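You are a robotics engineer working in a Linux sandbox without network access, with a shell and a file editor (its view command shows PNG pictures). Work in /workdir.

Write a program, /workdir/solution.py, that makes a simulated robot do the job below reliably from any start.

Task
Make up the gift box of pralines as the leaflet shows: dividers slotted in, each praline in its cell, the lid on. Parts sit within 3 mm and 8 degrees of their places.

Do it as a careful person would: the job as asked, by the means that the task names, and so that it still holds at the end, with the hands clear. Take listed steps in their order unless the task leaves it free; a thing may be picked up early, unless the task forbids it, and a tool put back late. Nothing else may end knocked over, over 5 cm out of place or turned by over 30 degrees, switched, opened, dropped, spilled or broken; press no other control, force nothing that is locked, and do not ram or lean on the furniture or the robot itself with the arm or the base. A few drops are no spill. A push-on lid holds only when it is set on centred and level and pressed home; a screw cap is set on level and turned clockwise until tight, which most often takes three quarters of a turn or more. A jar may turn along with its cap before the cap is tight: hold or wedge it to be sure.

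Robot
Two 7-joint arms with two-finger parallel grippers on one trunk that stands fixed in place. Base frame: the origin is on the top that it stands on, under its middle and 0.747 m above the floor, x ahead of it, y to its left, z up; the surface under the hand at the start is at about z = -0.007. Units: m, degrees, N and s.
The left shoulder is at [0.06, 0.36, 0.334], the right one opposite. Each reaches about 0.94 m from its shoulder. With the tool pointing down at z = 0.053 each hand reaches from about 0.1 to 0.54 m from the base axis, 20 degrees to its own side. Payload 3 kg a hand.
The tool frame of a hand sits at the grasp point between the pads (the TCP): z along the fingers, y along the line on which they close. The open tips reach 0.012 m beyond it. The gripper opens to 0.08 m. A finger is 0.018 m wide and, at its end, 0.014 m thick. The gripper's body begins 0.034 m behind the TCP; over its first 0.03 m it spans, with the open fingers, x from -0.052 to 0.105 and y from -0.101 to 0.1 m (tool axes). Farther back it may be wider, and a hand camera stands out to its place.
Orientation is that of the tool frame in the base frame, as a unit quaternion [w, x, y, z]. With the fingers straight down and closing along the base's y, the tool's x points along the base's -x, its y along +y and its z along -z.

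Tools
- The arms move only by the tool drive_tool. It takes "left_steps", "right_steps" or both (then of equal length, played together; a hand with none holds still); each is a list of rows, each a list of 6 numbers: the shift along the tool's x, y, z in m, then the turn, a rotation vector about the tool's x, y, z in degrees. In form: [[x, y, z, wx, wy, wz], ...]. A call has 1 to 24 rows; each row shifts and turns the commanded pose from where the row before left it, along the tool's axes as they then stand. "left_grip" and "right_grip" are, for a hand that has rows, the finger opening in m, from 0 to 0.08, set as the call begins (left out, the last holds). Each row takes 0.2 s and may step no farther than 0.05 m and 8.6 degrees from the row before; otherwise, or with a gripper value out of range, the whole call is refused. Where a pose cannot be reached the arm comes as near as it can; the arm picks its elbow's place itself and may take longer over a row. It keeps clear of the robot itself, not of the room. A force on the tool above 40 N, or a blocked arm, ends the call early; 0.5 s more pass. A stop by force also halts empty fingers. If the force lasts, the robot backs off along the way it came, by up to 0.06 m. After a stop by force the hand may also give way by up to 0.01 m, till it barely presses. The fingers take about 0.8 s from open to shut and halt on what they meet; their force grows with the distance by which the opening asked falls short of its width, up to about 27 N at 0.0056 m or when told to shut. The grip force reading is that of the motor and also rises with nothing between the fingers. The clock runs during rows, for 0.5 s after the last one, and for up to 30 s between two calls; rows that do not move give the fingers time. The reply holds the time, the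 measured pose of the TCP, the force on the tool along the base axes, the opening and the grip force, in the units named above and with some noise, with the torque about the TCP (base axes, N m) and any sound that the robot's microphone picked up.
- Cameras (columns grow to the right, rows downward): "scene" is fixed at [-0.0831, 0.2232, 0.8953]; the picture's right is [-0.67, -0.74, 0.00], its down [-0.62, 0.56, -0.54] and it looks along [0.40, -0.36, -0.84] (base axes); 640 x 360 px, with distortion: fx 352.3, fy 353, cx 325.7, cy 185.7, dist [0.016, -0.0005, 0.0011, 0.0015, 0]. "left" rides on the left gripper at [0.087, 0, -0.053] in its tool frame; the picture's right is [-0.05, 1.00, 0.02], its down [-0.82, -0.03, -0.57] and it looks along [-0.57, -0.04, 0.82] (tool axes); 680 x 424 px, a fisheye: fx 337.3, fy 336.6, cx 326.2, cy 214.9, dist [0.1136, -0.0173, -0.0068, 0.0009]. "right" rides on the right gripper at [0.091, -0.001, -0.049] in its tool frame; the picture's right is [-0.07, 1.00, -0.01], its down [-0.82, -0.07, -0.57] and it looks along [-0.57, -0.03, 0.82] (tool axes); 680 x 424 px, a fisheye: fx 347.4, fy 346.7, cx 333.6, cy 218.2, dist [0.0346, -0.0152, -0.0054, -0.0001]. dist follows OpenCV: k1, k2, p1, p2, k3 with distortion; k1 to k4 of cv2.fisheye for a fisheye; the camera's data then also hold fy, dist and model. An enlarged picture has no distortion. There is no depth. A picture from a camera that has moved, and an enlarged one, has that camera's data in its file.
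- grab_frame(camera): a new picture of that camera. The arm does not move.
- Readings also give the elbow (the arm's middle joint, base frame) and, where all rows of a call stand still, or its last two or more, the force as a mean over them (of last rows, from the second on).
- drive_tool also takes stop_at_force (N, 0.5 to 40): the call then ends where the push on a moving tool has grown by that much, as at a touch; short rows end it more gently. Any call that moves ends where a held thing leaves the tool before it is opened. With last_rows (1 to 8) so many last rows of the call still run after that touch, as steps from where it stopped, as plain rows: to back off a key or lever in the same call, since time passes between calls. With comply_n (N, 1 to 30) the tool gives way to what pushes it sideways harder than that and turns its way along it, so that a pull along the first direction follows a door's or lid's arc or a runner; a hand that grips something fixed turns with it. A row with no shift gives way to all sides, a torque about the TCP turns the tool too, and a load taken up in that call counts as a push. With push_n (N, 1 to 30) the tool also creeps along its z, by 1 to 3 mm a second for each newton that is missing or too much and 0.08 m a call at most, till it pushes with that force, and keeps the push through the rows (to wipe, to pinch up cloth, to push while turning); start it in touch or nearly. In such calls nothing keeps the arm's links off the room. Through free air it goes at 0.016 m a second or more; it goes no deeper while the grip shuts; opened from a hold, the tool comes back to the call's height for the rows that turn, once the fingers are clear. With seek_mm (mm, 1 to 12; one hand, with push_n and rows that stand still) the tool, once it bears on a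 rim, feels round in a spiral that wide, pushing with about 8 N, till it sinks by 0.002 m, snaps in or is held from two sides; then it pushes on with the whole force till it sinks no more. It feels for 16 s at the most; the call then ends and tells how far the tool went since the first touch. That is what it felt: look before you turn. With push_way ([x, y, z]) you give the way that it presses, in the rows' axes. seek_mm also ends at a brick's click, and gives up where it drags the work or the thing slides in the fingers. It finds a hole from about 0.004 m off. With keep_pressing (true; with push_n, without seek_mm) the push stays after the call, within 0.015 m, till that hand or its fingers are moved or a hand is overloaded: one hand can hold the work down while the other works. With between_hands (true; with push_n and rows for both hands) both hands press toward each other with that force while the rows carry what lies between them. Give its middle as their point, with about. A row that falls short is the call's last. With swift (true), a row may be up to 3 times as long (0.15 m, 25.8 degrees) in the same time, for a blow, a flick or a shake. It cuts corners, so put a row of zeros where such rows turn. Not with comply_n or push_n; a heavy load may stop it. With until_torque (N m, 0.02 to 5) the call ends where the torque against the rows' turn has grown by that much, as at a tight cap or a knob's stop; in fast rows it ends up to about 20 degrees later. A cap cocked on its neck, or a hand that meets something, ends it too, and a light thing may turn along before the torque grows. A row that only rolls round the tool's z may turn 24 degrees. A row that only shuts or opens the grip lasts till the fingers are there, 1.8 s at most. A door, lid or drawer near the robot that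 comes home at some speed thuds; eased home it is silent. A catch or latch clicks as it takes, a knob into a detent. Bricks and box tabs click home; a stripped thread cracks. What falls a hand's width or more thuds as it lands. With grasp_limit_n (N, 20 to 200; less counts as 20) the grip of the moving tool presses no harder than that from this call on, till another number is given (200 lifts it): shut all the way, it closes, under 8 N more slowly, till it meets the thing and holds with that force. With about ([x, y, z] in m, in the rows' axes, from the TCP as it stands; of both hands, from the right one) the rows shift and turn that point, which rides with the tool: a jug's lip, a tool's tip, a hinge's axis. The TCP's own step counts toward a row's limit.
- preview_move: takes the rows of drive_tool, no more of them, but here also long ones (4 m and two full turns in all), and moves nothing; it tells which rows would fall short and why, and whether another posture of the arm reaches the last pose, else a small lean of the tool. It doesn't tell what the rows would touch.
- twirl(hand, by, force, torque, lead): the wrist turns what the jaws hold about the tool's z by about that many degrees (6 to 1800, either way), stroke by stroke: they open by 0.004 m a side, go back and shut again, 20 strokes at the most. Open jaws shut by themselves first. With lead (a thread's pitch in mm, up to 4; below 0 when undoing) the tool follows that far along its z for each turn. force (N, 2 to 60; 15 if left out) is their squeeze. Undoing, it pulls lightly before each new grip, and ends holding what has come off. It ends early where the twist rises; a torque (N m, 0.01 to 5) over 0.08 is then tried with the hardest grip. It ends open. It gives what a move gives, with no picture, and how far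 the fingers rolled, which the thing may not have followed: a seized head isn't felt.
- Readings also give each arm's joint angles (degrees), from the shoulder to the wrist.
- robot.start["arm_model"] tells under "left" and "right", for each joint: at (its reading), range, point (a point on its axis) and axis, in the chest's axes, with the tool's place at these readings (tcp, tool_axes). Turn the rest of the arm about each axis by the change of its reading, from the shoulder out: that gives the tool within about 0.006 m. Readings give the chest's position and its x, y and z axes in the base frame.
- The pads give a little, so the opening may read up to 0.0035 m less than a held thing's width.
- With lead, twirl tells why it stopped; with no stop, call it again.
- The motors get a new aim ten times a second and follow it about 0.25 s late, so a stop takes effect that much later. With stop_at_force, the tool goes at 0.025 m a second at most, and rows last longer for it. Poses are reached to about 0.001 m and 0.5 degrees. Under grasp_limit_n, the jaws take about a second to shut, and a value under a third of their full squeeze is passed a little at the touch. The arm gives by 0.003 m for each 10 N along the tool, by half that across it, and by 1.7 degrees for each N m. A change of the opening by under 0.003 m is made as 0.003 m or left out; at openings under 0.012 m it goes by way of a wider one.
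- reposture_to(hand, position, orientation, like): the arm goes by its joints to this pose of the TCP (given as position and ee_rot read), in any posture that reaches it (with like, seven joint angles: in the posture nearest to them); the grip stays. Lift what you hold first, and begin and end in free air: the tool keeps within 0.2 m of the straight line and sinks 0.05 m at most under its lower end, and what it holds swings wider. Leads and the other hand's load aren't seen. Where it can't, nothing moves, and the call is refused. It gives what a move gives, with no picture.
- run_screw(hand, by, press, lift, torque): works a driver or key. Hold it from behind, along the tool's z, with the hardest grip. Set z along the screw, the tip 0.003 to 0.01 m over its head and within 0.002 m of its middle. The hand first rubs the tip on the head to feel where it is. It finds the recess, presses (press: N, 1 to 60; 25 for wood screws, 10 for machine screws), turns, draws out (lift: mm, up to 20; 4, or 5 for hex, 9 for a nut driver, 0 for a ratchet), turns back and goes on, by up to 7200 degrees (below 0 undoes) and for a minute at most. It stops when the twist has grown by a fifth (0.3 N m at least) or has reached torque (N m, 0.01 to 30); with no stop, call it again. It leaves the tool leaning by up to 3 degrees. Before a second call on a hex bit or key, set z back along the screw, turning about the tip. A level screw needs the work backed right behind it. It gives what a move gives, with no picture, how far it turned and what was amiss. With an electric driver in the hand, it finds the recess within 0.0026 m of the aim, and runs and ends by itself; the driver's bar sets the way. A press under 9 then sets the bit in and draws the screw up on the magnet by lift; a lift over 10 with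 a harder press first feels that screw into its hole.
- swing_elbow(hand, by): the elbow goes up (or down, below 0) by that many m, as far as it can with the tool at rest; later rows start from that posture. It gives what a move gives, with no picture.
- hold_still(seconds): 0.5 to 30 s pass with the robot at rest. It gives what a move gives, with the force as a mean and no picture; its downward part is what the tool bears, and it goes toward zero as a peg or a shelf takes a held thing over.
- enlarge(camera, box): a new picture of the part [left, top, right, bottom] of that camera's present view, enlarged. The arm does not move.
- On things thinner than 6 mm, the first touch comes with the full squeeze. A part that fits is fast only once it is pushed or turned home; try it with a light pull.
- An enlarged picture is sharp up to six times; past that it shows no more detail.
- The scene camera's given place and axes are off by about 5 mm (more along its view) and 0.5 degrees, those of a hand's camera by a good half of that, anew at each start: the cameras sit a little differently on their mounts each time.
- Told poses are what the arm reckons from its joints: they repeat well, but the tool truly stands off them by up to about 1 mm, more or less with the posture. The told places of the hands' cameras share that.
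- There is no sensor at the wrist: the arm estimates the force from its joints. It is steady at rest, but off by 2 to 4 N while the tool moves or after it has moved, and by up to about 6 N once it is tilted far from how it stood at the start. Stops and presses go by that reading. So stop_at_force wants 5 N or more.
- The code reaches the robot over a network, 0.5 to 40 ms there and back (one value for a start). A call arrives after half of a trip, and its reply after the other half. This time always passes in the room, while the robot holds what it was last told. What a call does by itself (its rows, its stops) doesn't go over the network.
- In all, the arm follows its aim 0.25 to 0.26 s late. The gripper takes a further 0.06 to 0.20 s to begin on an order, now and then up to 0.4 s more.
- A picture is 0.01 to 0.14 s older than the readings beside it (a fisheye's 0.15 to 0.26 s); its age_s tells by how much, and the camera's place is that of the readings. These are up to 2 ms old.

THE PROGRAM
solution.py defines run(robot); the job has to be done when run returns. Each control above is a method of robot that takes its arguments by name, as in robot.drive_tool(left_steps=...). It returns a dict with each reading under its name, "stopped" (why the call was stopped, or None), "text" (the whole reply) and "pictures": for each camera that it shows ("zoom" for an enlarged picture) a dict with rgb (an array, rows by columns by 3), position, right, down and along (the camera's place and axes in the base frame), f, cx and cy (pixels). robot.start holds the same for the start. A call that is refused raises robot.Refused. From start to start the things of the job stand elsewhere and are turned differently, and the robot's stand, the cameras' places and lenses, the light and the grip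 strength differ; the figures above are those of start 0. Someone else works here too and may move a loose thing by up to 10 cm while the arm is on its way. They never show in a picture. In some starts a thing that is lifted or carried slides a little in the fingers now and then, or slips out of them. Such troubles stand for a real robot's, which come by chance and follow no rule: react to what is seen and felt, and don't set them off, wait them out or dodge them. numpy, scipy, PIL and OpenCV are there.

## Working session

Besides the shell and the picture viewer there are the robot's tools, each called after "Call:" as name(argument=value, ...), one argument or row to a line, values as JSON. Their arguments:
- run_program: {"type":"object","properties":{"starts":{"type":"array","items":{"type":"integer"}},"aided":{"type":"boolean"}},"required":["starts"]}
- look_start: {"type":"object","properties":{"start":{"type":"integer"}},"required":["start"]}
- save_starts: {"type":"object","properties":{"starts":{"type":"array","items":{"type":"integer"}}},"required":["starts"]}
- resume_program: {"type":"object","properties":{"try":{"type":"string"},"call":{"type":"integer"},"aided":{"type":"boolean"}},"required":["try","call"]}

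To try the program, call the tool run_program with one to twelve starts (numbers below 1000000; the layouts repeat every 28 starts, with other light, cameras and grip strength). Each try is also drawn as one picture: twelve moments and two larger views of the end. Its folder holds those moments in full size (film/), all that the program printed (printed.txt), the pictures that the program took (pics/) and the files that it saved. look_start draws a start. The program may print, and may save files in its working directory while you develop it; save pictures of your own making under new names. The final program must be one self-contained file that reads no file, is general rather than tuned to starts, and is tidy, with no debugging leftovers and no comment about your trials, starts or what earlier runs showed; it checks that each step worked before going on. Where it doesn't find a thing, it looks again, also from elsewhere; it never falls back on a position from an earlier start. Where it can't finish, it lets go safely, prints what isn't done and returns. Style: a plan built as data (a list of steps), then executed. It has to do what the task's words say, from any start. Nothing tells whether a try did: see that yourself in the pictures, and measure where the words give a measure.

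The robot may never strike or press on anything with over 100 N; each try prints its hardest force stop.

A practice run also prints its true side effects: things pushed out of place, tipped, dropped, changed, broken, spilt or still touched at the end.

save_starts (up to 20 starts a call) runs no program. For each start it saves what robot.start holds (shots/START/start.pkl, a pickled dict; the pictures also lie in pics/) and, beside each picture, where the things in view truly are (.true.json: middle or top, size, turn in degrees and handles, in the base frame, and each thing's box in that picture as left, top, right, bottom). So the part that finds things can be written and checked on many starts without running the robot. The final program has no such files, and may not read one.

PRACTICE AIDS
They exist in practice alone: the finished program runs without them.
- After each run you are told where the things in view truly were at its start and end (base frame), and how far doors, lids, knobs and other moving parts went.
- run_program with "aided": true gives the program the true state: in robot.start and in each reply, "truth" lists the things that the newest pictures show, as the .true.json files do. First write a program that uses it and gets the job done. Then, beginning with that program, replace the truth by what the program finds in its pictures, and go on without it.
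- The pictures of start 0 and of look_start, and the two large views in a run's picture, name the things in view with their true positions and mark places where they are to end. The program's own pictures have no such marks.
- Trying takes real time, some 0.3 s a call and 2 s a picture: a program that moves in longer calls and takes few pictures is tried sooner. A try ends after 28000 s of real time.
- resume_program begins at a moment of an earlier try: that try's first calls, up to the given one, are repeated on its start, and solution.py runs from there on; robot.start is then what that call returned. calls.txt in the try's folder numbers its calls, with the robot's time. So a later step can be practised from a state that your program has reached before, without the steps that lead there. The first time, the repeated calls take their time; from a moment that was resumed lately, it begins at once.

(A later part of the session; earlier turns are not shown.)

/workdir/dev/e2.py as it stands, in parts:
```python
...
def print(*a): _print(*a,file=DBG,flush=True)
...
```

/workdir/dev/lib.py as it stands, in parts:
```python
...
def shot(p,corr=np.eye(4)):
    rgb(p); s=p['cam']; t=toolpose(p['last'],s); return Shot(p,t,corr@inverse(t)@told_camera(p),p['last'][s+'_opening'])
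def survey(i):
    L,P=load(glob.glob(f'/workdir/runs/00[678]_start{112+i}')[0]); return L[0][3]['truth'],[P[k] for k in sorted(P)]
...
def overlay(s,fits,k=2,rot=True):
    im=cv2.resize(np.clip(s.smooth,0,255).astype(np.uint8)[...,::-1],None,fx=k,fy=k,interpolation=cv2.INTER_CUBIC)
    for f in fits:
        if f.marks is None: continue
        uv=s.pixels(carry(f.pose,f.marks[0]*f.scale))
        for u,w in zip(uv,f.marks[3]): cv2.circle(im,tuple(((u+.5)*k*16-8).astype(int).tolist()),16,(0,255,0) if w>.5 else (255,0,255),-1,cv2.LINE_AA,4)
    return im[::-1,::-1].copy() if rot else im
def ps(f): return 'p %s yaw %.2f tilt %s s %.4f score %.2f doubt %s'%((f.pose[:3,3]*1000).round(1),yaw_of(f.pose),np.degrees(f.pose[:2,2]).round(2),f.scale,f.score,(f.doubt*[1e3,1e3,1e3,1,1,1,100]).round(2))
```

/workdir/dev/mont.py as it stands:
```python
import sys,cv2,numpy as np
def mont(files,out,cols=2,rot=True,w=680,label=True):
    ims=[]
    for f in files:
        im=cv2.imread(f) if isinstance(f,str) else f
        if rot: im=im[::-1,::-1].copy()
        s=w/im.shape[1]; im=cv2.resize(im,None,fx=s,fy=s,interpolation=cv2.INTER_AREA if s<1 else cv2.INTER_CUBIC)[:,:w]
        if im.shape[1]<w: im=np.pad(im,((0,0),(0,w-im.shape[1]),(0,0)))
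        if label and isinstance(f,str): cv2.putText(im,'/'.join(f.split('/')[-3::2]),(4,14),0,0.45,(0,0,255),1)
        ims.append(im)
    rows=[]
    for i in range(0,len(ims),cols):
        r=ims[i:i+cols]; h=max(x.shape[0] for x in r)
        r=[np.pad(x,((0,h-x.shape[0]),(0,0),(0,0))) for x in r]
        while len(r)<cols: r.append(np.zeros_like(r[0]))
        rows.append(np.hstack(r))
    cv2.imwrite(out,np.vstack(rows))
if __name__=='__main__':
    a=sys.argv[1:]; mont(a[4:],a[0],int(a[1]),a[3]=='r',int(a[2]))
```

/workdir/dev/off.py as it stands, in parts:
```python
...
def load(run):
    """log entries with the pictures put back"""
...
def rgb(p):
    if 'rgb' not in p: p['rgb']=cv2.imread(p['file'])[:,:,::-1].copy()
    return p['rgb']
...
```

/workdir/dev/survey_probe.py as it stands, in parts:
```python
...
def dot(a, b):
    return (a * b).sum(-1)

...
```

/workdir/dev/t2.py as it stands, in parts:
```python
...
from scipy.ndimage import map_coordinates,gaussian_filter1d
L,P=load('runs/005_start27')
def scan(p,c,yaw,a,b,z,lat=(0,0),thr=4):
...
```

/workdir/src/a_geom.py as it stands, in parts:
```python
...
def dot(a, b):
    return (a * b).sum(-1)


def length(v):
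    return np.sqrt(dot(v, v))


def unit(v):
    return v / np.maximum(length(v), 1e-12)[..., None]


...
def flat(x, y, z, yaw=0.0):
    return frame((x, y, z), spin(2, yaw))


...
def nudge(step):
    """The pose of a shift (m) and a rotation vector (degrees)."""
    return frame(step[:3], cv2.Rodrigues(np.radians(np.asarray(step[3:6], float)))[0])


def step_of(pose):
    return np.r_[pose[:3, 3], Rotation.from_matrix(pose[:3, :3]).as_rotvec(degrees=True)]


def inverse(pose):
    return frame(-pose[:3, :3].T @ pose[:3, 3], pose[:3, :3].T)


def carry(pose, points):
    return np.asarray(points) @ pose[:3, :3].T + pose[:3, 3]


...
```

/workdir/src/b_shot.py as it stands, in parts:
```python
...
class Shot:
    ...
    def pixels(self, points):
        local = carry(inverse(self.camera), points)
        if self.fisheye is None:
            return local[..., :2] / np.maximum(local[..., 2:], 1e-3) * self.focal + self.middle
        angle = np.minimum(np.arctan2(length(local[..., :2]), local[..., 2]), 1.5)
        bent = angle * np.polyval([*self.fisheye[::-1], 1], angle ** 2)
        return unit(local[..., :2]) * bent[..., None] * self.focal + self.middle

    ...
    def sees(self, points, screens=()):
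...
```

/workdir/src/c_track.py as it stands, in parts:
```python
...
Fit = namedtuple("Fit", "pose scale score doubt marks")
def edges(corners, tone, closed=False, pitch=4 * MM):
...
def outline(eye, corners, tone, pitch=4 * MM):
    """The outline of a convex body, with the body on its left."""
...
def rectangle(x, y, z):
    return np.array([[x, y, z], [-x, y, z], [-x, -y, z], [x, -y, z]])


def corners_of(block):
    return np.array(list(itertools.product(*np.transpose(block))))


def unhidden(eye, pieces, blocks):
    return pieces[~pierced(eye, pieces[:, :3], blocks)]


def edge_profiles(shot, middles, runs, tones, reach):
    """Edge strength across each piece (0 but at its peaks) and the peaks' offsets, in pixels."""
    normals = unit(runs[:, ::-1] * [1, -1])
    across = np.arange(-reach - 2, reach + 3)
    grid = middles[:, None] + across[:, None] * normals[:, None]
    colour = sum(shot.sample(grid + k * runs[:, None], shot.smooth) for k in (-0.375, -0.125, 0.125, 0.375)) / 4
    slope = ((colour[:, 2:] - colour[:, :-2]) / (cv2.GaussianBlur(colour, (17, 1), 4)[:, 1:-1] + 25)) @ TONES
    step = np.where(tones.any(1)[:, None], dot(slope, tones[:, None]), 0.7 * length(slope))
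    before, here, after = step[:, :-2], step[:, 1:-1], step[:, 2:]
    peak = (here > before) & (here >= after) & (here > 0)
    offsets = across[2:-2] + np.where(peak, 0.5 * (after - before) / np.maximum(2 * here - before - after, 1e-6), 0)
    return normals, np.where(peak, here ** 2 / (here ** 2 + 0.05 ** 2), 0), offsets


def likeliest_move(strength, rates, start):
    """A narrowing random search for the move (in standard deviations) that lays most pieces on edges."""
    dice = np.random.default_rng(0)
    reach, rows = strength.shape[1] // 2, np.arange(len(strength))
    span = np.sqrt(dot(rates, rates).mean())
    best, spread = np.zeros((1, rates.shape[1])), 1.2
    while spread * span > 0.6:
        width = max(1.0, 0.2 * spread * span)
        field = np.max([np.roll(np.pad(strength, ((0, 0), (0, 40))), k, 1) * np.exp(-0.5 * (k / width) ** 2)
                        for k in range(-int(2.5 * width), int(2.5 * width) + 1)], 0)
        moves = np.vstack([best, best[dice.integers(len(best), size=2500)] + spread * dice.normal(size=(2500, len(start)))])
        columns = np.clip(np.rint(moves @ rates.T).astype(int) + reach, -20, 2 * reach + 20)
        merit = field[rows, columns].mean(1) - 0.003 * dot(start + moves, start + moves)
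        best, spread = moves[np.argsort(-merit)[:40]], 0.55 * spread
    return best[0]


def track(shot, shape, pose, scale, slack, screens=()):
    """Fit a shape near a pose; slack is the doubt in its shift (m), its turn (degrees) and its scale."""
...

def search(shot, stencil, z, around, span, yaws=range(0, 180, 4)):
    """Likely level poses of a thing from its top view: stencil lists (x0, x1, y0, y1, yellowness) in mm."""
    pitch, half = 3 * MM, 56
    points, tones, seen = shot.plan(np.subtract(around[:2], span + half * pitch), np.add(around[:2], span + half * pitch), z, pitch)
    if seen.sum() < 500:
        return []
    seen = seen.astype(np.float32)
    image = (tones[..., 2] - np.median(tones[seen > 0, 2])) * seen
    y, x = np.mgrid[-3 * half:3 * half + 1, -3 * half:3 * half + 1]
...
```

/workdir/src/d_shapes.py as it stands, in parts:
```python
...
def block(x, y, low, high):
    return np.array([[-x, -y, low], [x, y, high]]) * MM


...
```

View /workdir/v/a.png

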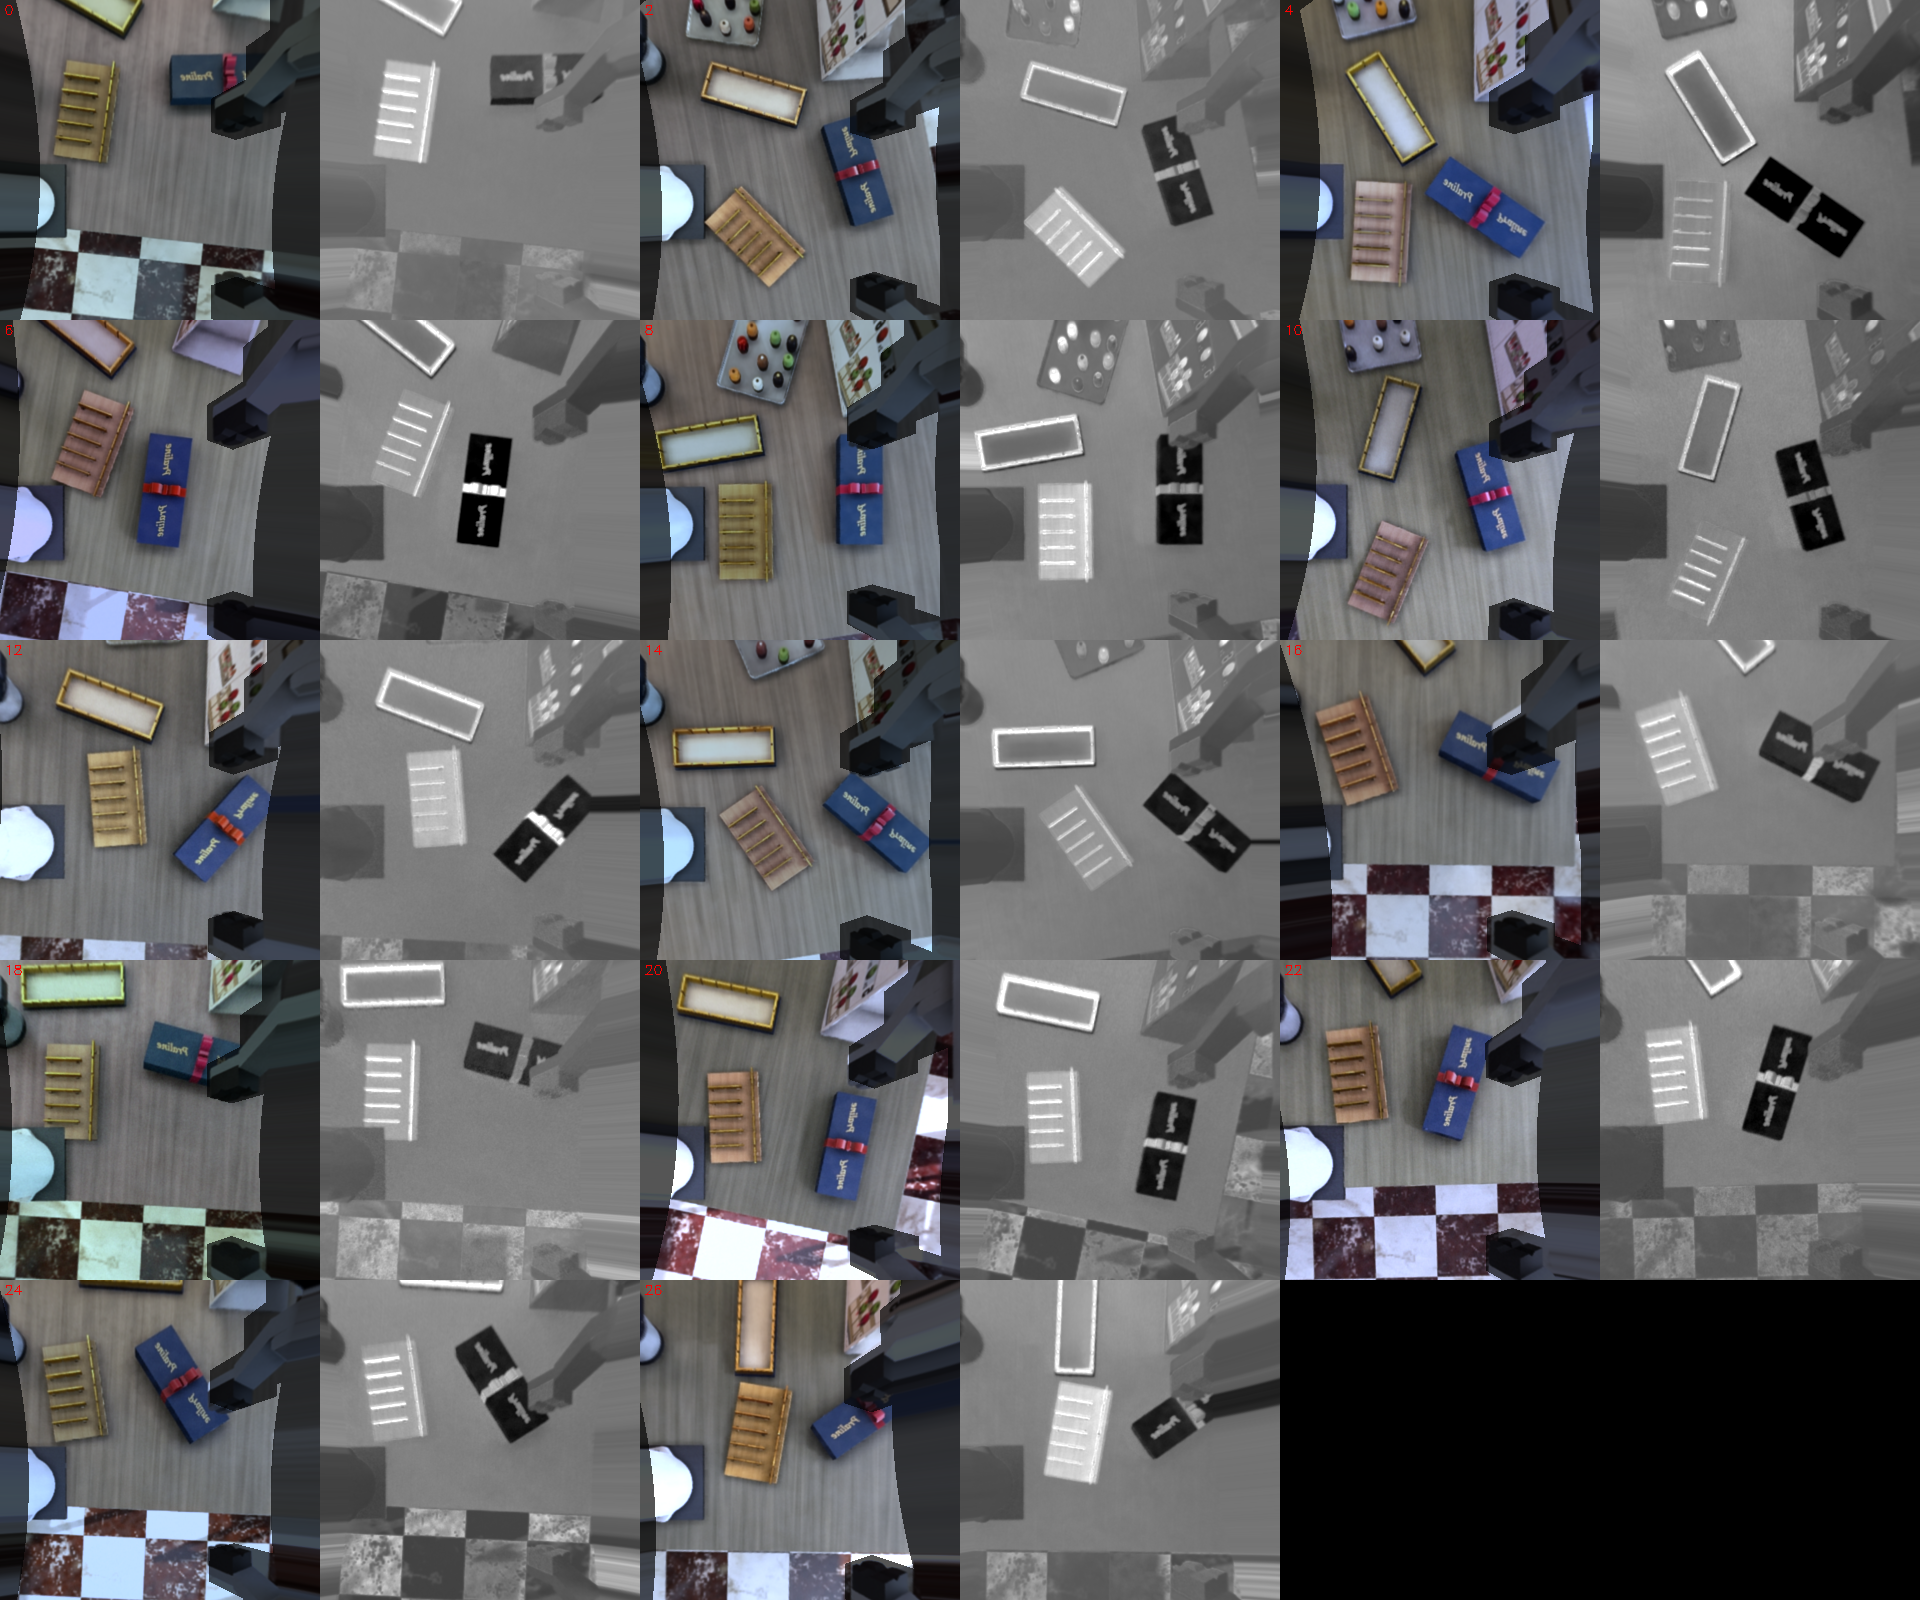

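```bash
cd /workdir; cat >> dev/lib.py <<'E'
if os.path.exists('/workdir/v/a.png'): os.remove('/workdir/v/a.png')
def fitdims(views,make,dims,fixed,rounds=3,mirror=(0,1),pw=1.0):
    """views: (shot,pose,scale,slack); dims name->mm, the name starts with its axis"""
    dims=dict(dims); free=[k for k in dims if k not in fixed]
    for it in range(rounds):
        sh=make(dims); fits=[track(s,sh,p,sc,sl) for s,p,sc,sl in views]
        n=len(free); H=np.eye(n)*pw; g=np.zeros(n)
        for (s,p,sc,sl),f in zip(views,fits):
            if f.marks is None: continue
            pts,uv,nr,w=f.marks
            def res(d,m):
                q=pts.copy()
                for k,x in zip(free,d):
                    a='xyz'.index(k[0])
                    for sg in ((1,-1) if a in mirror else (1,)): q[np.abs(pts[:,a]*1000-sg*dims[k])<1e-6,a]+=sg*x*MM
                return dot(s.pixels(carry(f.pose@nudge(m*np.array(sl)),q*f.scale*(1+m[6]*sl[6])))-uv,nr)
            r=res(np.zeros(n),np.zeros(7))
            A=np.stack([(res(.01*e,np.zeros(7))-r)*100 for e in np.eye(n)],1); B=np.stack([(res(np.zeros(n),.01*e)-r)*100 for e in np.eye(7)],1)
            Wb=B*w[:,None]; Wa=A*w[:,None]; K=np.linalg.inv(B.T@Wb+np.eye(7))
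            H+=A.T@Wa-Wa.T@B@K@Wb.T@A; g+=Wa.T@r-Wa.T@B@K@Wb.T@r
        d=-np.linalg.solve(H,g)
        for k,x in zip(free,d): dims[k]+=x
    sd=np.sqrt(np.diag(np.linalg.inv(H)))
    print(' '.join('%s=%.2f(%.2f)'%(k,dims[k],e) for k,e in zip(free,sd)),'score',np.round([f.score for f in fits],2))
    return dims,fits
E
cat > dev/x.py <<'E'
from lib import *
def make(d):
    FL,WA=block(d['xf'],d['yf'],0,d['zf']),block(d['xw'],d['yw'],d['zf'],d['zt'])
    def shape(eye):
        rim = edges(rectangle(d['xi'],d['yi'],d['zi']) * MM, -YELLOW, True)
        facing = np.cross(rim[:, 3:6], eye - rim[:, :3])[:, 2] > 0
        return np.vstack([outline(eye, corners_of(WA), YELLOW),
                      unhidden(eye, outline(eye, corners_of(FL), -YELLOW), [WA]),
                      rim[~facing], unhidden(eye, edges(rectangle(d['xb'],d['yb'],d['zb']) * MM, -YELLOW, True), BOX_SIDES),
                      edges(rectangle(d['xg'],d['yg'],d['zg']) * MM, -BRIGHT, True),
                      edges(rectangle(d['xl'],d['yl'],d['zl']) * MM, BRIGHT, True)])
    return shape
D=dict(xf=132,yf=51.4,zf=3.2,xw=126.7,yw=46.2,zt=17.3,xi=119.51,yi=39.01,zi=16.3,xb=119.5,yb=39,zb=3.5,xg=125.6,yg=45.1,zg=17.31,xl=124.6,yl=44.1,zl=17.32)
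V=[];sl=[.002,.002,.002,.3,.3,1,0]
L,P=load('runs/005_start27')
V+=[(shot(P[k]),flat(.298,.109,-.0058,172),1.015,sl) for k in (8,11,13,16,18,22)]
L,P=load('runs/009_start27')
V+=[(shot(P[k]),flat(.298,.109,-.0058,172),1.015,sl) for k in (14,19,29,64,78,84,119)]
D,F=fitdims(V,make,D,('xw','zt'),5)
for f in F: print(ps(f))
mont([overlay(V[i][0],[F[i]],1) for i in (4,5,8,10)],'v/a.png',2,False,680)
E
python dev/x.py
```

```text
xf=131.30(0.05) yf=51.04(0.04) zf=2.50(0.12) yw=46.50(0.03) xi=120.01(0.06) yi=39.93(0.08) zi=16.37(0.19) xb=120.26(1.00) yb=40.27(1.00) zb=3.62(1.00) xg=125.19(0.03) yg=44.97(0.03) zg=17.25(0.04) xl=124.34(0.03) yl=44.10(0.03) zl=17.16(0.04) score [0.77 0.86 0.84 0.83 0.8  0.74 0.8  0.92 0.86 0.85 0.79 0.84 0.87]
p [297.5 109.1  -4.7] yaw 171.94 tilt [ 0.02 -0.07] s 1.0150 score 0.77 doubt [0.15 0.06 0.16 0.21 0.18 0.04 0.  ]
p [297.5 108.8  -5.3] yaw 171.81 tilt [-0.09 -0.28] s 1.0150 score 0.86 doubt [0.16 0.1  0.12 0.1  0.14 0.09 0.  ]
p [297.3 108.9  -6.1] yaw 171.79 tilt [ 0.11 -0.07] s 1.0150 score 0.84 doubt [0.11 0.17 0.26 0.14 0.09 0.06 0.  ]
p [296.7 108.3  -4.9] yaw 171.74 tilt [0.11 0.18] s 1.0150 score 0.83 doubt [0.15 0.08 0.16 0.16 0.18 0.06 0.  ]
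p [298.4 108.7  -6. ] yaw 171.87 tilt [-0.33 -0.4 ] s 1.0150 score 0.80 doubt [0.05 0.09 0.28 0.2  0.17 0.06 0.  ]
p [298.6 110.5  -5.5] yaw 171.59 tilt [ 0.11 -0.13] s 1.0150 score 0.74 doubt [0.12 0.18 0.35 0.17 0.21 0.11 0.  ]
p [298.  108.7  -5.6] yaw 171.82 tilt [-0.    0.02] s 1.0150 score 0.80 doubt [2.   0.08 0.09 0.3  0.09 0.06 0.  ]
p [296.9 110.1  -5.4] yaw 171.76 tilt [ 0.23 -0.04] s 1.0150 score 0.92 doubt [0.71 0.05 0.1  0.29 0.1  0.05 0.  ]
p [298.4 107.9  -6. ] yaw 171.64 tilt [-0.14 -0.3 ] s 1.0150 score 0.86 doubt [0.13 0.1  0.14 0.1  0.09 0.06 0.  ]
p [299.6 110.3  -6.2] yaw 171.79 tilt [-0.15 -0.45] s 1.0150 score 0.85 doubt [0.3  0.09 0.17 0.14 0.08 0.05 0.  ]
p [298.8 107.3  -6.1] yaw 171.96 tilt [0.15 0.14] s 1.0150 score 0.79 doubt [0.1  0.09 0.25 0.19 0.12 0.05 0.  ]
p [299.1 105.9  -7. ] yaw 171.95 tilt [0.44 0.27] s 1.0150 score 0.84 doubt [0.1  0.08 0.16 0.19 0.09 0.05 0.  ]
p [298.7 106.7  -7.1] yaw 171.91 tilt [0.37 0.23] s 1.0150 score 0.87 doubt [0.05 0.05 0.12 0.2  0.07 0.04 0.  ]
```

View /workdir/v/a.png

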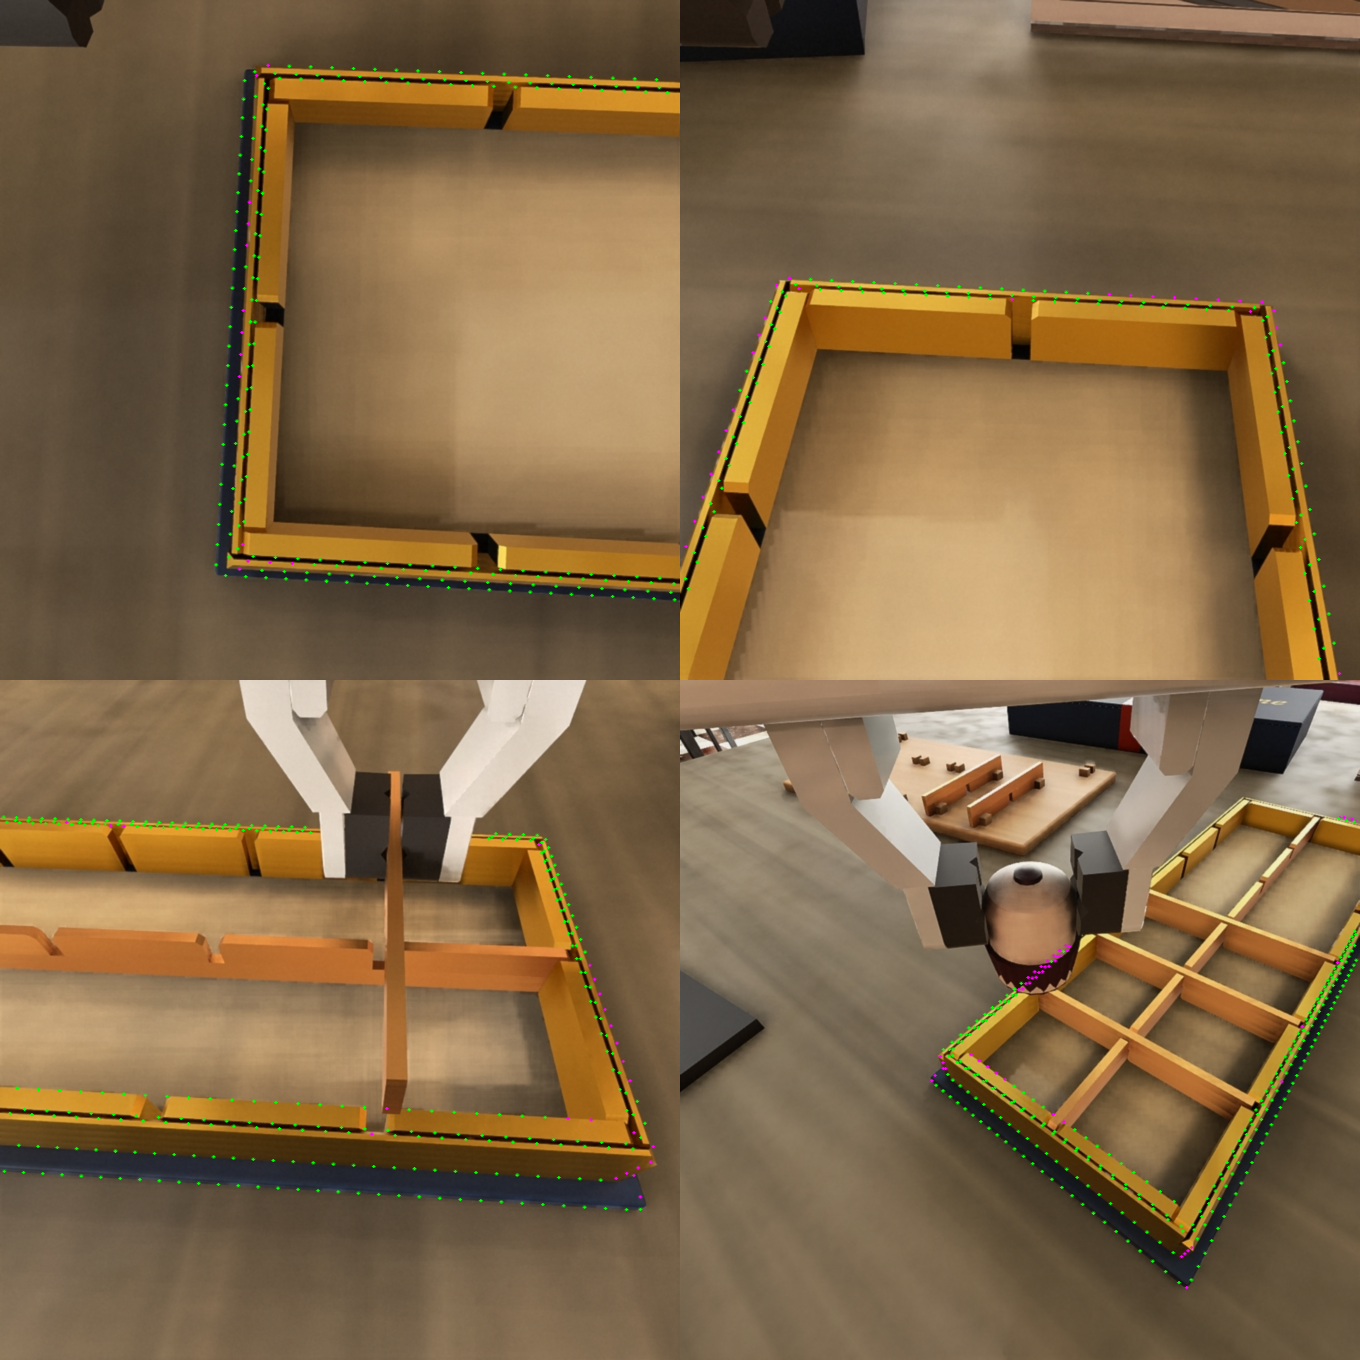

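```bash
cd /workdir; sed -i "s/^D=dict(xf=132.*/D=dict(xf=131,yf=51,zf=2.5,xw=126.4,yw=46.4,zt=17.2,xi=119.81,yi=39.81,zi=16.3,xb=119.8,yb=39.8,zb=3.5,xg=124.9,yg=44.9,zg=17.21,xl=124.0,yl=44.0,zl=17.12); BOX_SIDES=BOX_SIDES*[1.006,1.02,1]/; s/1\.015/1.023/g; s/^mont.*//" dev/x.py; cp dev/x.py dev/fit_box.py; python dev/x.py | cut -c1-330 | head -8
cat > dev/x.py <<'E'
from lib import *
L,P=load('runs/005_start27')
ims=[]
for k in (72,79,85):
    s=shot(P[k]); w=s.opening/2*1000; print(P[k]['cam'],w,P[k]['f'])
    im=cv2.resize(rgb(P[k])[...,::-1],None,fx=1,fy=1)
    im=(255*(im/255.)**.6).astype(np.uint8)
    for sg in (1,-1):
        for c in corners_of(np.array([[-9,w,-6],[9,w+8.5,12]])).tolist()+[[9,w+14,12],[9,w+14,-6]]:
            u=s.pixels(carry(s.tool,np.array(c)*[MM,sg*MM,MM])); cv2.circle(im,tuple(u.round().astype(int).tolist()),2,(0,0,255),-1)
    ims.append(im)
mont(ims,'v/a.png',3,True,660)
E
python dev/x.py
```

```text
xf=130.51(0.04) yf=50.65(0.03) zf=3.86(0.11) yw=46.58(0.03) xi=119.55(0.06) yi=39.38(0.07) zi=15.80(0.18) xb=119.52(0.04) yb=39.72(0.03) zb=4.56(0.06) xg=124.55(0.03) yg=44.67(0.03) zg=17.45(0.04) xl=123.70(0.03) yl=43.81(0.03) zl=17.36(0.04) score [0.81 0.9  0.87 0.9  0.75 0.69 0.71 0.83 0.86 0.89 0.8  0.83 0.81]
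p [297.6 109.   -6. ] yaw 171.95 tilt [ 0.03 -0.12] s 1.0230 score 0.81 doubt [0.14 0.05 0.15 0.2  0.17 0.03 0.  ]
p [297.5 108.4  -6.2] yaw 171.80 tilt [-0.07 -0.25] s 1.0230 score 0.90 doubt [0.15 0.09 0.11 0.09 0.13 0.08 0.  ]
p [297.6 108.6  -6.8] yaw 171.78 tilt [ 0.1  -0.09] s 1.0230 score 0.87 doubt [0.11 0.17 0.25 0.13 0.09 0.06 0.  ]
p [296.7 108.5  -6. ] yaw 171.74 tilt [0.1  0.05] s 1.0230 score 0.90 doubt [0.14 0.07 0.15 0.14 0.16 0.06 0.  ]
p [298.1 108.6  -6.5] yaw 171.87 tilt [-0.17 -0.16] s 1.0230 score 0.75 doubt [0.05 0.09 0.28 0.2  0.17 0.06 0.  ]
p [298.2 110.5  -5.8] yaw 171.61 tilt [ 0.19 -0.05] s 1.0230 score 0.69 doubt [0.11 0.17 0.34 0.16 0.21 0.1  0.  ]
p [299.  108.5  -6.2] yaw 171.81 tilt [0.1  0.08] s 1.0230 score 0.71 doubt [0.89 0.08 0.08 0.28 0.08 0.05 0.  ]
left 39.95 450.1
left 12.9 907.0
left 0.0 907.0
```

View /workdir/v/a.png

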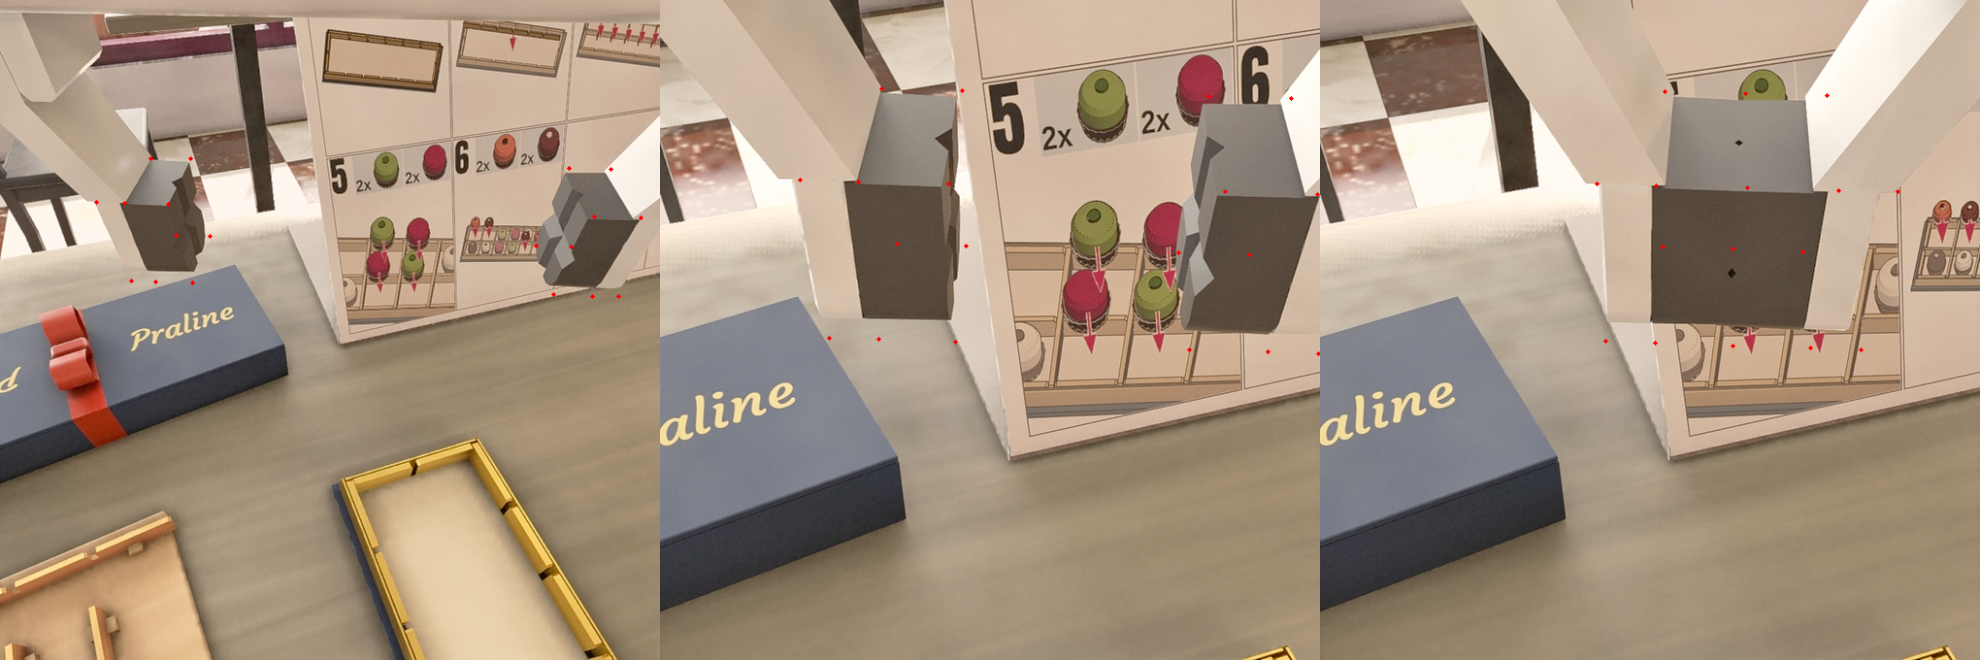

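```bash
cd /workdir; cat > dev/fit_pad.py <<'E'
from lib import *
def make(d):
    lines=[([[d['xf'],d['yo'],d['zt']],[d['xf'],d['yo'],d['ze']]],BRIGHT),
           ([[d['xf'],d['yo'],d['ze']],[d['xf'],41,d['ze']]],BRIGHT),
           ([[d['xf'],d['yo']+3.5,d['ze']],[d['xf'],d['yo']+.5,d['ze']]],-BRIGHT),
           ([[d['xf'],41,d['zt']],[d['xf'],47.5,d['zt']]],ANY),
           ([[-d['xf'],41,d['zt']],[-d['xf'],47.5,d['zt']]],ANY),
           ([[-d['xf'],d['yt'],d['zt']],[d['xf'],d['yt'],d['zt']]],BRIGHT)]
    one=np.vstack([edges(np.array(c)*MM,-t,pitch=.7*MM) for c,t in lines])
    both=np.vstack([one,one*[1,-1,1,-1,1,-1,1,1,1]])
    return lambda eye: both
D=dict(xf=9,yo=49.7,zt=-6,ze=9.5,yt=48.2)
V=[]
for i in range(28):
    T,P=survey(i)
    for k in (2,5):
        s=shot(P[k]); s.screens=[]; V.append((s,s.tool,1,[.002,.002,.002,.3,.3,.3,0]))
D,F=fitdims(V,make,D,(),4)
E=np.array([step_of(inverse(v[1])@f.pose) for v,f in zip(V,F)])*[1e3,1e3,1e3,1,1,1]
print(E[0::2].mean(0),E[1::2].mean(0),E.std(0),ps(F[0]))
mont([overlay(V[i][0],[F[i]],1)[200:480] for i in (0,3,8,21,30,41)],'v/a.png',2,False,680)
E
python dev/fit_pad.py
```

```text
xf=8.86(0.03) yo=49.62(0.14) zt=-5.66(0.27) ze=9.56(0.29) yt=48.74(0.14) score [0.87 0.92 0.95 0.51 0.93 0.85 0.94 0.91 0.92 0.87 0.94 0.95 0.9  0.89 0.84 0.93 0.94 0.83 0.92 0.89 0.92 0.84 0.92 0.87 0.92 0.87 0.86 0.88 0.94 0.89 0.89 0.84 0.5
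 0.91 0.91 0.9  0.85 0.88 0.92 0.9  0.89 0.93 0.76 0.94 0.88 0.9  0.93 0.9  0.24 0.95 0.88 0.9  0.88 0.91 0.89 0.88]
[ 0.806   0.0061  1.8743 -0.0308 -0.0516  0.0056] [-0.8207 -1.08    0.2109  0.0032  0.0375  0.0404] [2.7974 2.0778 3.083  0.2012 0.0996 0.1273] p [399.5 357.  382.8] yaw -179.83 tilt [-30.18   0.08] s 1.0000 score 0.87 doubt [0.08 0.1  0.05 0.13 0.23 0.22 0.  ]
```

View /workdir/v/a.png

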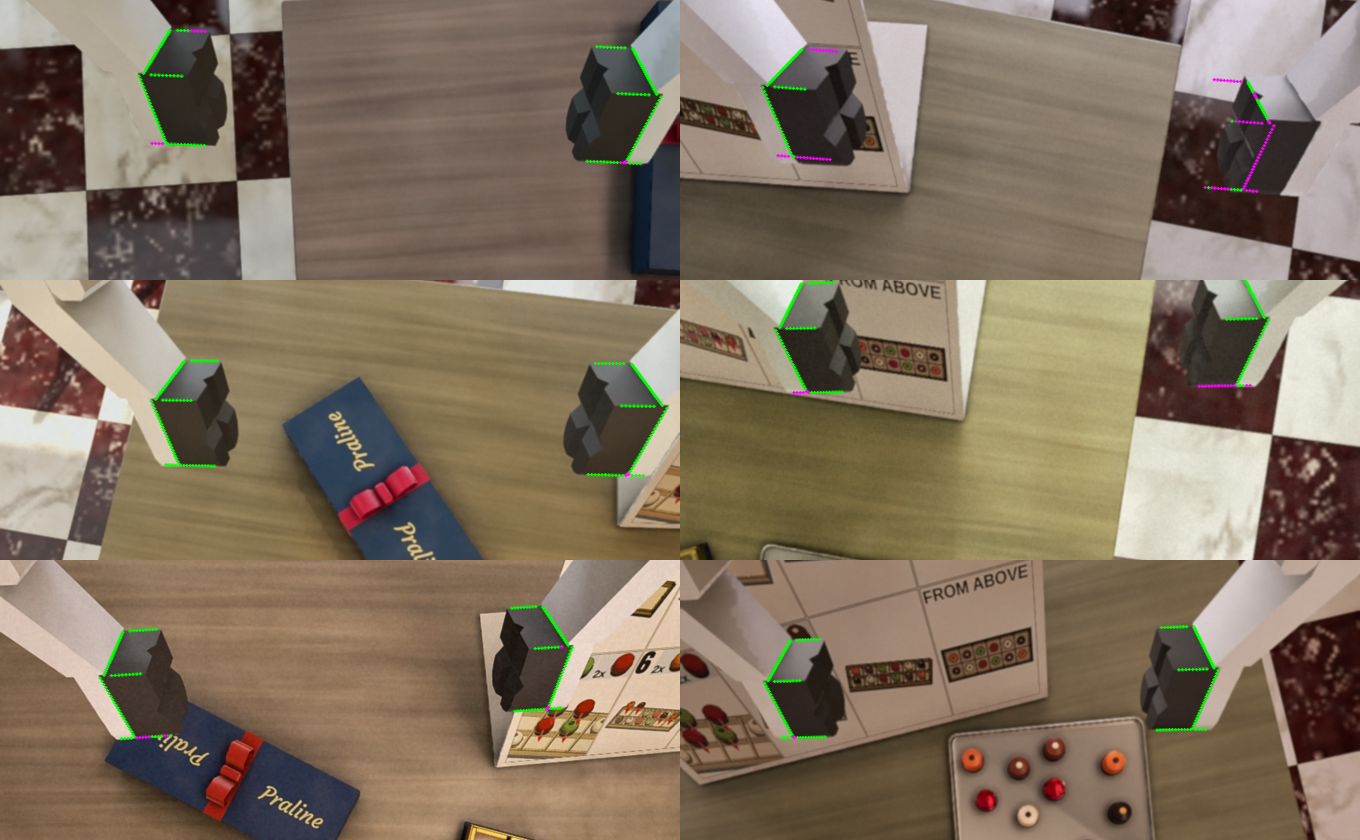

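```bash
cd /workdir; python - <<'E'
s=open('src/c_track.py').read()
a=s.index('def likeliest_move'); b=s.index('def search')
s=s[:a]+'''def likeliest_move(shot, middles, runs, flow, tones):
    """A narrowing random search for the move, in standard deviations, that lays most pieces on edges."""
    dice = np.random.default_rng(0)
    some = dice.permutation(len(middles))[:200]
    middles, flow, tones = middles[some], flow[some], tones[some]
    normals = unit(runs[some, ::-1] * [1, -1]).astype(np.float32)
    span = np.sqrt(dot(flow, flow).sum(1).mean())
    best, spread = np.zeros((1, 7)), 1.3
    while spread * span > 1.5:
        width = max(0.8, 0.12 * spread * span)
        soft = cv2.GaussianBlur(shot.tones, (0, 0), 0.7 * width)
        moves = np.vstack([best, best[dice.integers(len(best), size=1200)] + spread * dice.normal(size=(1200, 7))])
        places = (middles + np.tensordot(moves, flow, (1, 1))).astype(np.float32)
        left, right = (cv2.remap(soft, places + np.float32(k) * normals, None, cv2.INTER_LINEAR, borderMode=cv2.BORDER_REPLICATE)
                       for k in (width, -width))
        step = toned(left - right, tones)
        merit = (step / (np.abs(step) + 0.15)).mean(1) - 0.001 * dot(moves, moves)
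        best, spread = moves[np.argsort(-merit)[:25]], 0.62 * spread
    return best[0]


def track(shot, shape, pose, scale, slack, screens=()):
    """Fit a shape near a pose; slack is the doubt in its shift (m), its turn (degrees) and its scale."""
    slack, move = np.asarray(slack, float), np.zeros(7)

    def placed(points, move):
        return carry(pose @ nudge(move * slack), points * scale * (1 + move[6] * slack[6]))

    for stage in range(3):
        pieces = shape(carry(inverse(pose @ nudge(move * slack)), shot.eye) / scale)
        pieces = pieces[shot.sees(placed(pieces[:, :3], move), screens)]
        if len(pieces) < 8:
            return Fit(pose, scale, 0.0, slack, None)
        points, tones = pieces[:, :3], pieces[:, 6:].astype(np.float32)
        middles = shot.pixels(placed(points, move))
        runs = 10 * (shot.pixels(placed(points + 0.1 * pieces[:, 3:6], move)) - middles)
        flow = 100 * np.stack([shot.pixels(placed(points, move + 0.01 * e)) - middles for e in np.eye(7)], 1)
        if stage == 0:
            move = likeliest_move(shot, middles, runs, flow, tones)
            continue
        normals, strength, offsets = edge_profiles(shot, middles, runs, tones, 10)
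        rates, change = dot(flow, normals[:, None]), np.zeros(7)
        for width in (3.0, 2.5, 2.0, 1.5, 1.2, 1.2)[stage - 1:]:
            support = strength * np.exp(-0.5 * ((offsets - (rates @ change)[:, None]) / width) ** 2)
            weights, found = support.max(1), offsets[np.arange(len(pieces)), support.argmax(1)]
            stiffness = rates.T @ (0.3 * weights[:, None] * rates) + np.eye(7)
            change = np.linalg.solve(stiffness, rates.T @ (0.3 * weights * found) - move)
        move = move + change
    return Fit(pose @ nudge(move * slack), scale * (1 + move[6] * slack[6]), weights.mean(),
               slack * np.sqrt(np.diag(np.linalg.inv(stiffness))), (points, middles + found[:, None] * normals, normals, weights))


'''+s[b:]
s=s.replace("    step = np.where(tones.any(1)[:, None], dot(slope, tones[:, None]), 0.7 * length(slope))\n","    step = toned(slope, tones[:, None])\n")
s=s.replace('def edge_profiles','''def toned(steps, tones):
    """How far steps in tone go the expected way; where none is expected, any way counts."""
    return np.where(tones.any(-1), dot(steps, tones), 0.7 * length(steps))


def edge_profiles''')
open('src/c_track.py','w').write(s)
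s=open('src/a_geom.py').read()
s=s.replace("return (a * b).sum(-1)",'return np.einsum("...i,...i->...", a, b)')
open('src/a_geom.py','w').write(s)
E
sed -i 's/\[.002,.002,.002,.3,.3,.3,0\]/[.004,.003,.004,.3,.3,.3,0]/; s/^D=dict.*/D=dict(xf=8.86,yo=49.62,zt=-5.66,ze=9.56,yt=48.74)/; s/(),4)/(),2)/; s/^mont.*//' dev/fit_pad.py; time python dev/fit_pad.py; python dev/fit_box.py | head -1
```

```text
xf=8.85(0.05) yo=49.62(0.26) zt=-5.67(0.45) ze=9.54(0.48) yt=48.74(0.25) score [0.88 0.94 0.96 0.82 0.94 0.87 0.94 0.93 0.93 0.89 0.94 0.95 0.91 0.92 0.86 0.94 0.95 0.86 0.92 0.91 0.93 0.86 0.94 0.9  0.93 0.89 0.89 0.9  0.95 0.9  0.91 0.86 0.89
 0.92 0.92 0.92 0.87 0.9  0.94 0.92 0.9  0.94 0.86 0.95 0.89 0.91 0.94 0.91 0.91 0.96 0.89 0.92 0.89 0.93 0.91 0.9 ]
[ 0.9629 -0.2795  2.0904 -0.0402 -0.0743  0.0048] [-0.5805 -1.2477  0.0846  0.0164  0.0099  0.021 ] [3.0668 1.9147 3.4421 0.1972 0.1029 0.13  ] p [399.5 357.  382.7] yaw -179.82 tilt [-30.17   0.08] s 1.0000 score 0.88 doubt [0.08 0.1  0.05 0.13 0.23 0.22 0.  ]
xf=130.54(0.04) yf=50.66(0.03) zf=3.87(0.11) yw=46.58(0.02) xi=119.59(0.06) yi=39.40(0.07) zi=15.84(0.17) xb=119.56(0.04) yb=39.78(0.03) zb=4.57(0.05) xg=124.58(0.03) yg=44.70(0.02) zg=17.51(0.04) xl=123.73(0.03) yl=43.84(0.02) zl=17.41(0.04) score [0.83 0.91 0.89 0.92 0.79 0.74 0.77 0.88 0.88 0.9  0.81 0.85 0.83]
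real	0m8.372s
user	0m14.345s
sys	0m0.883s
```

```bash
cd /workdir; grep -h -A12 '"praline box leaflet"\|"divider rack"\|"steel praline tray"' -r shots/*/pics/*.true.json 2>/dev/null | head -3 | cut -c1-200; cat > dev/x.py <<'E'
from lib import *
L,P=load('runs/010_start27')
seen=set()
for n,name,kw,r in L:
    for t in r.get('truth',[]):
        if t['name'] not in seen and not t['name'].endswith('praline'): seen.add(t['name']); print(t)
T,P=survey(27); s=shot(P[9]); pose=flat(.601,-.128,-.006,-99)
im=cv2.resize(rgb(P[9])[...,::-1],None,fx=2,fy=2)
for x in (-180,0,180):
    for y,z in ((-60,0),(0,246),(60,0)):
        u=s.pixels(carry(pose,np.array([x,y,z])*MM)); cv2.circle(im,tuple((u*2).round().astype(int).tolist()),3,(0,0,255),-1)
mont([im],'v/a.png',1,True,1100)
E
python dev/x.py
```

```text
{'name': 'long praline box', 'centre': [0.299, 0.11, 0.003], 'size': [0.268, 0.104, 0.018], 'yaw': 172.0, 'tilt': 0, 'foot_top_z': [-0.006, 0.012]}
{'name': 'long gold divider', 'centre': [0.3, 0.11, 0.005], 'size': [0.252, 0.003, 0.014], 'yaw': -8.0, 'tilt': 0, 'foot_top_z': [-0.002, 0.012]}
{'name': 'short gold divider', 'centre': [0.219, 0.121, 0.005], 'size': [0.003, 0.088, 0.014], 'yaw': 172.0, 'tilt': 0, 'foot_top_z': [-0.002, 0.012]}
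```

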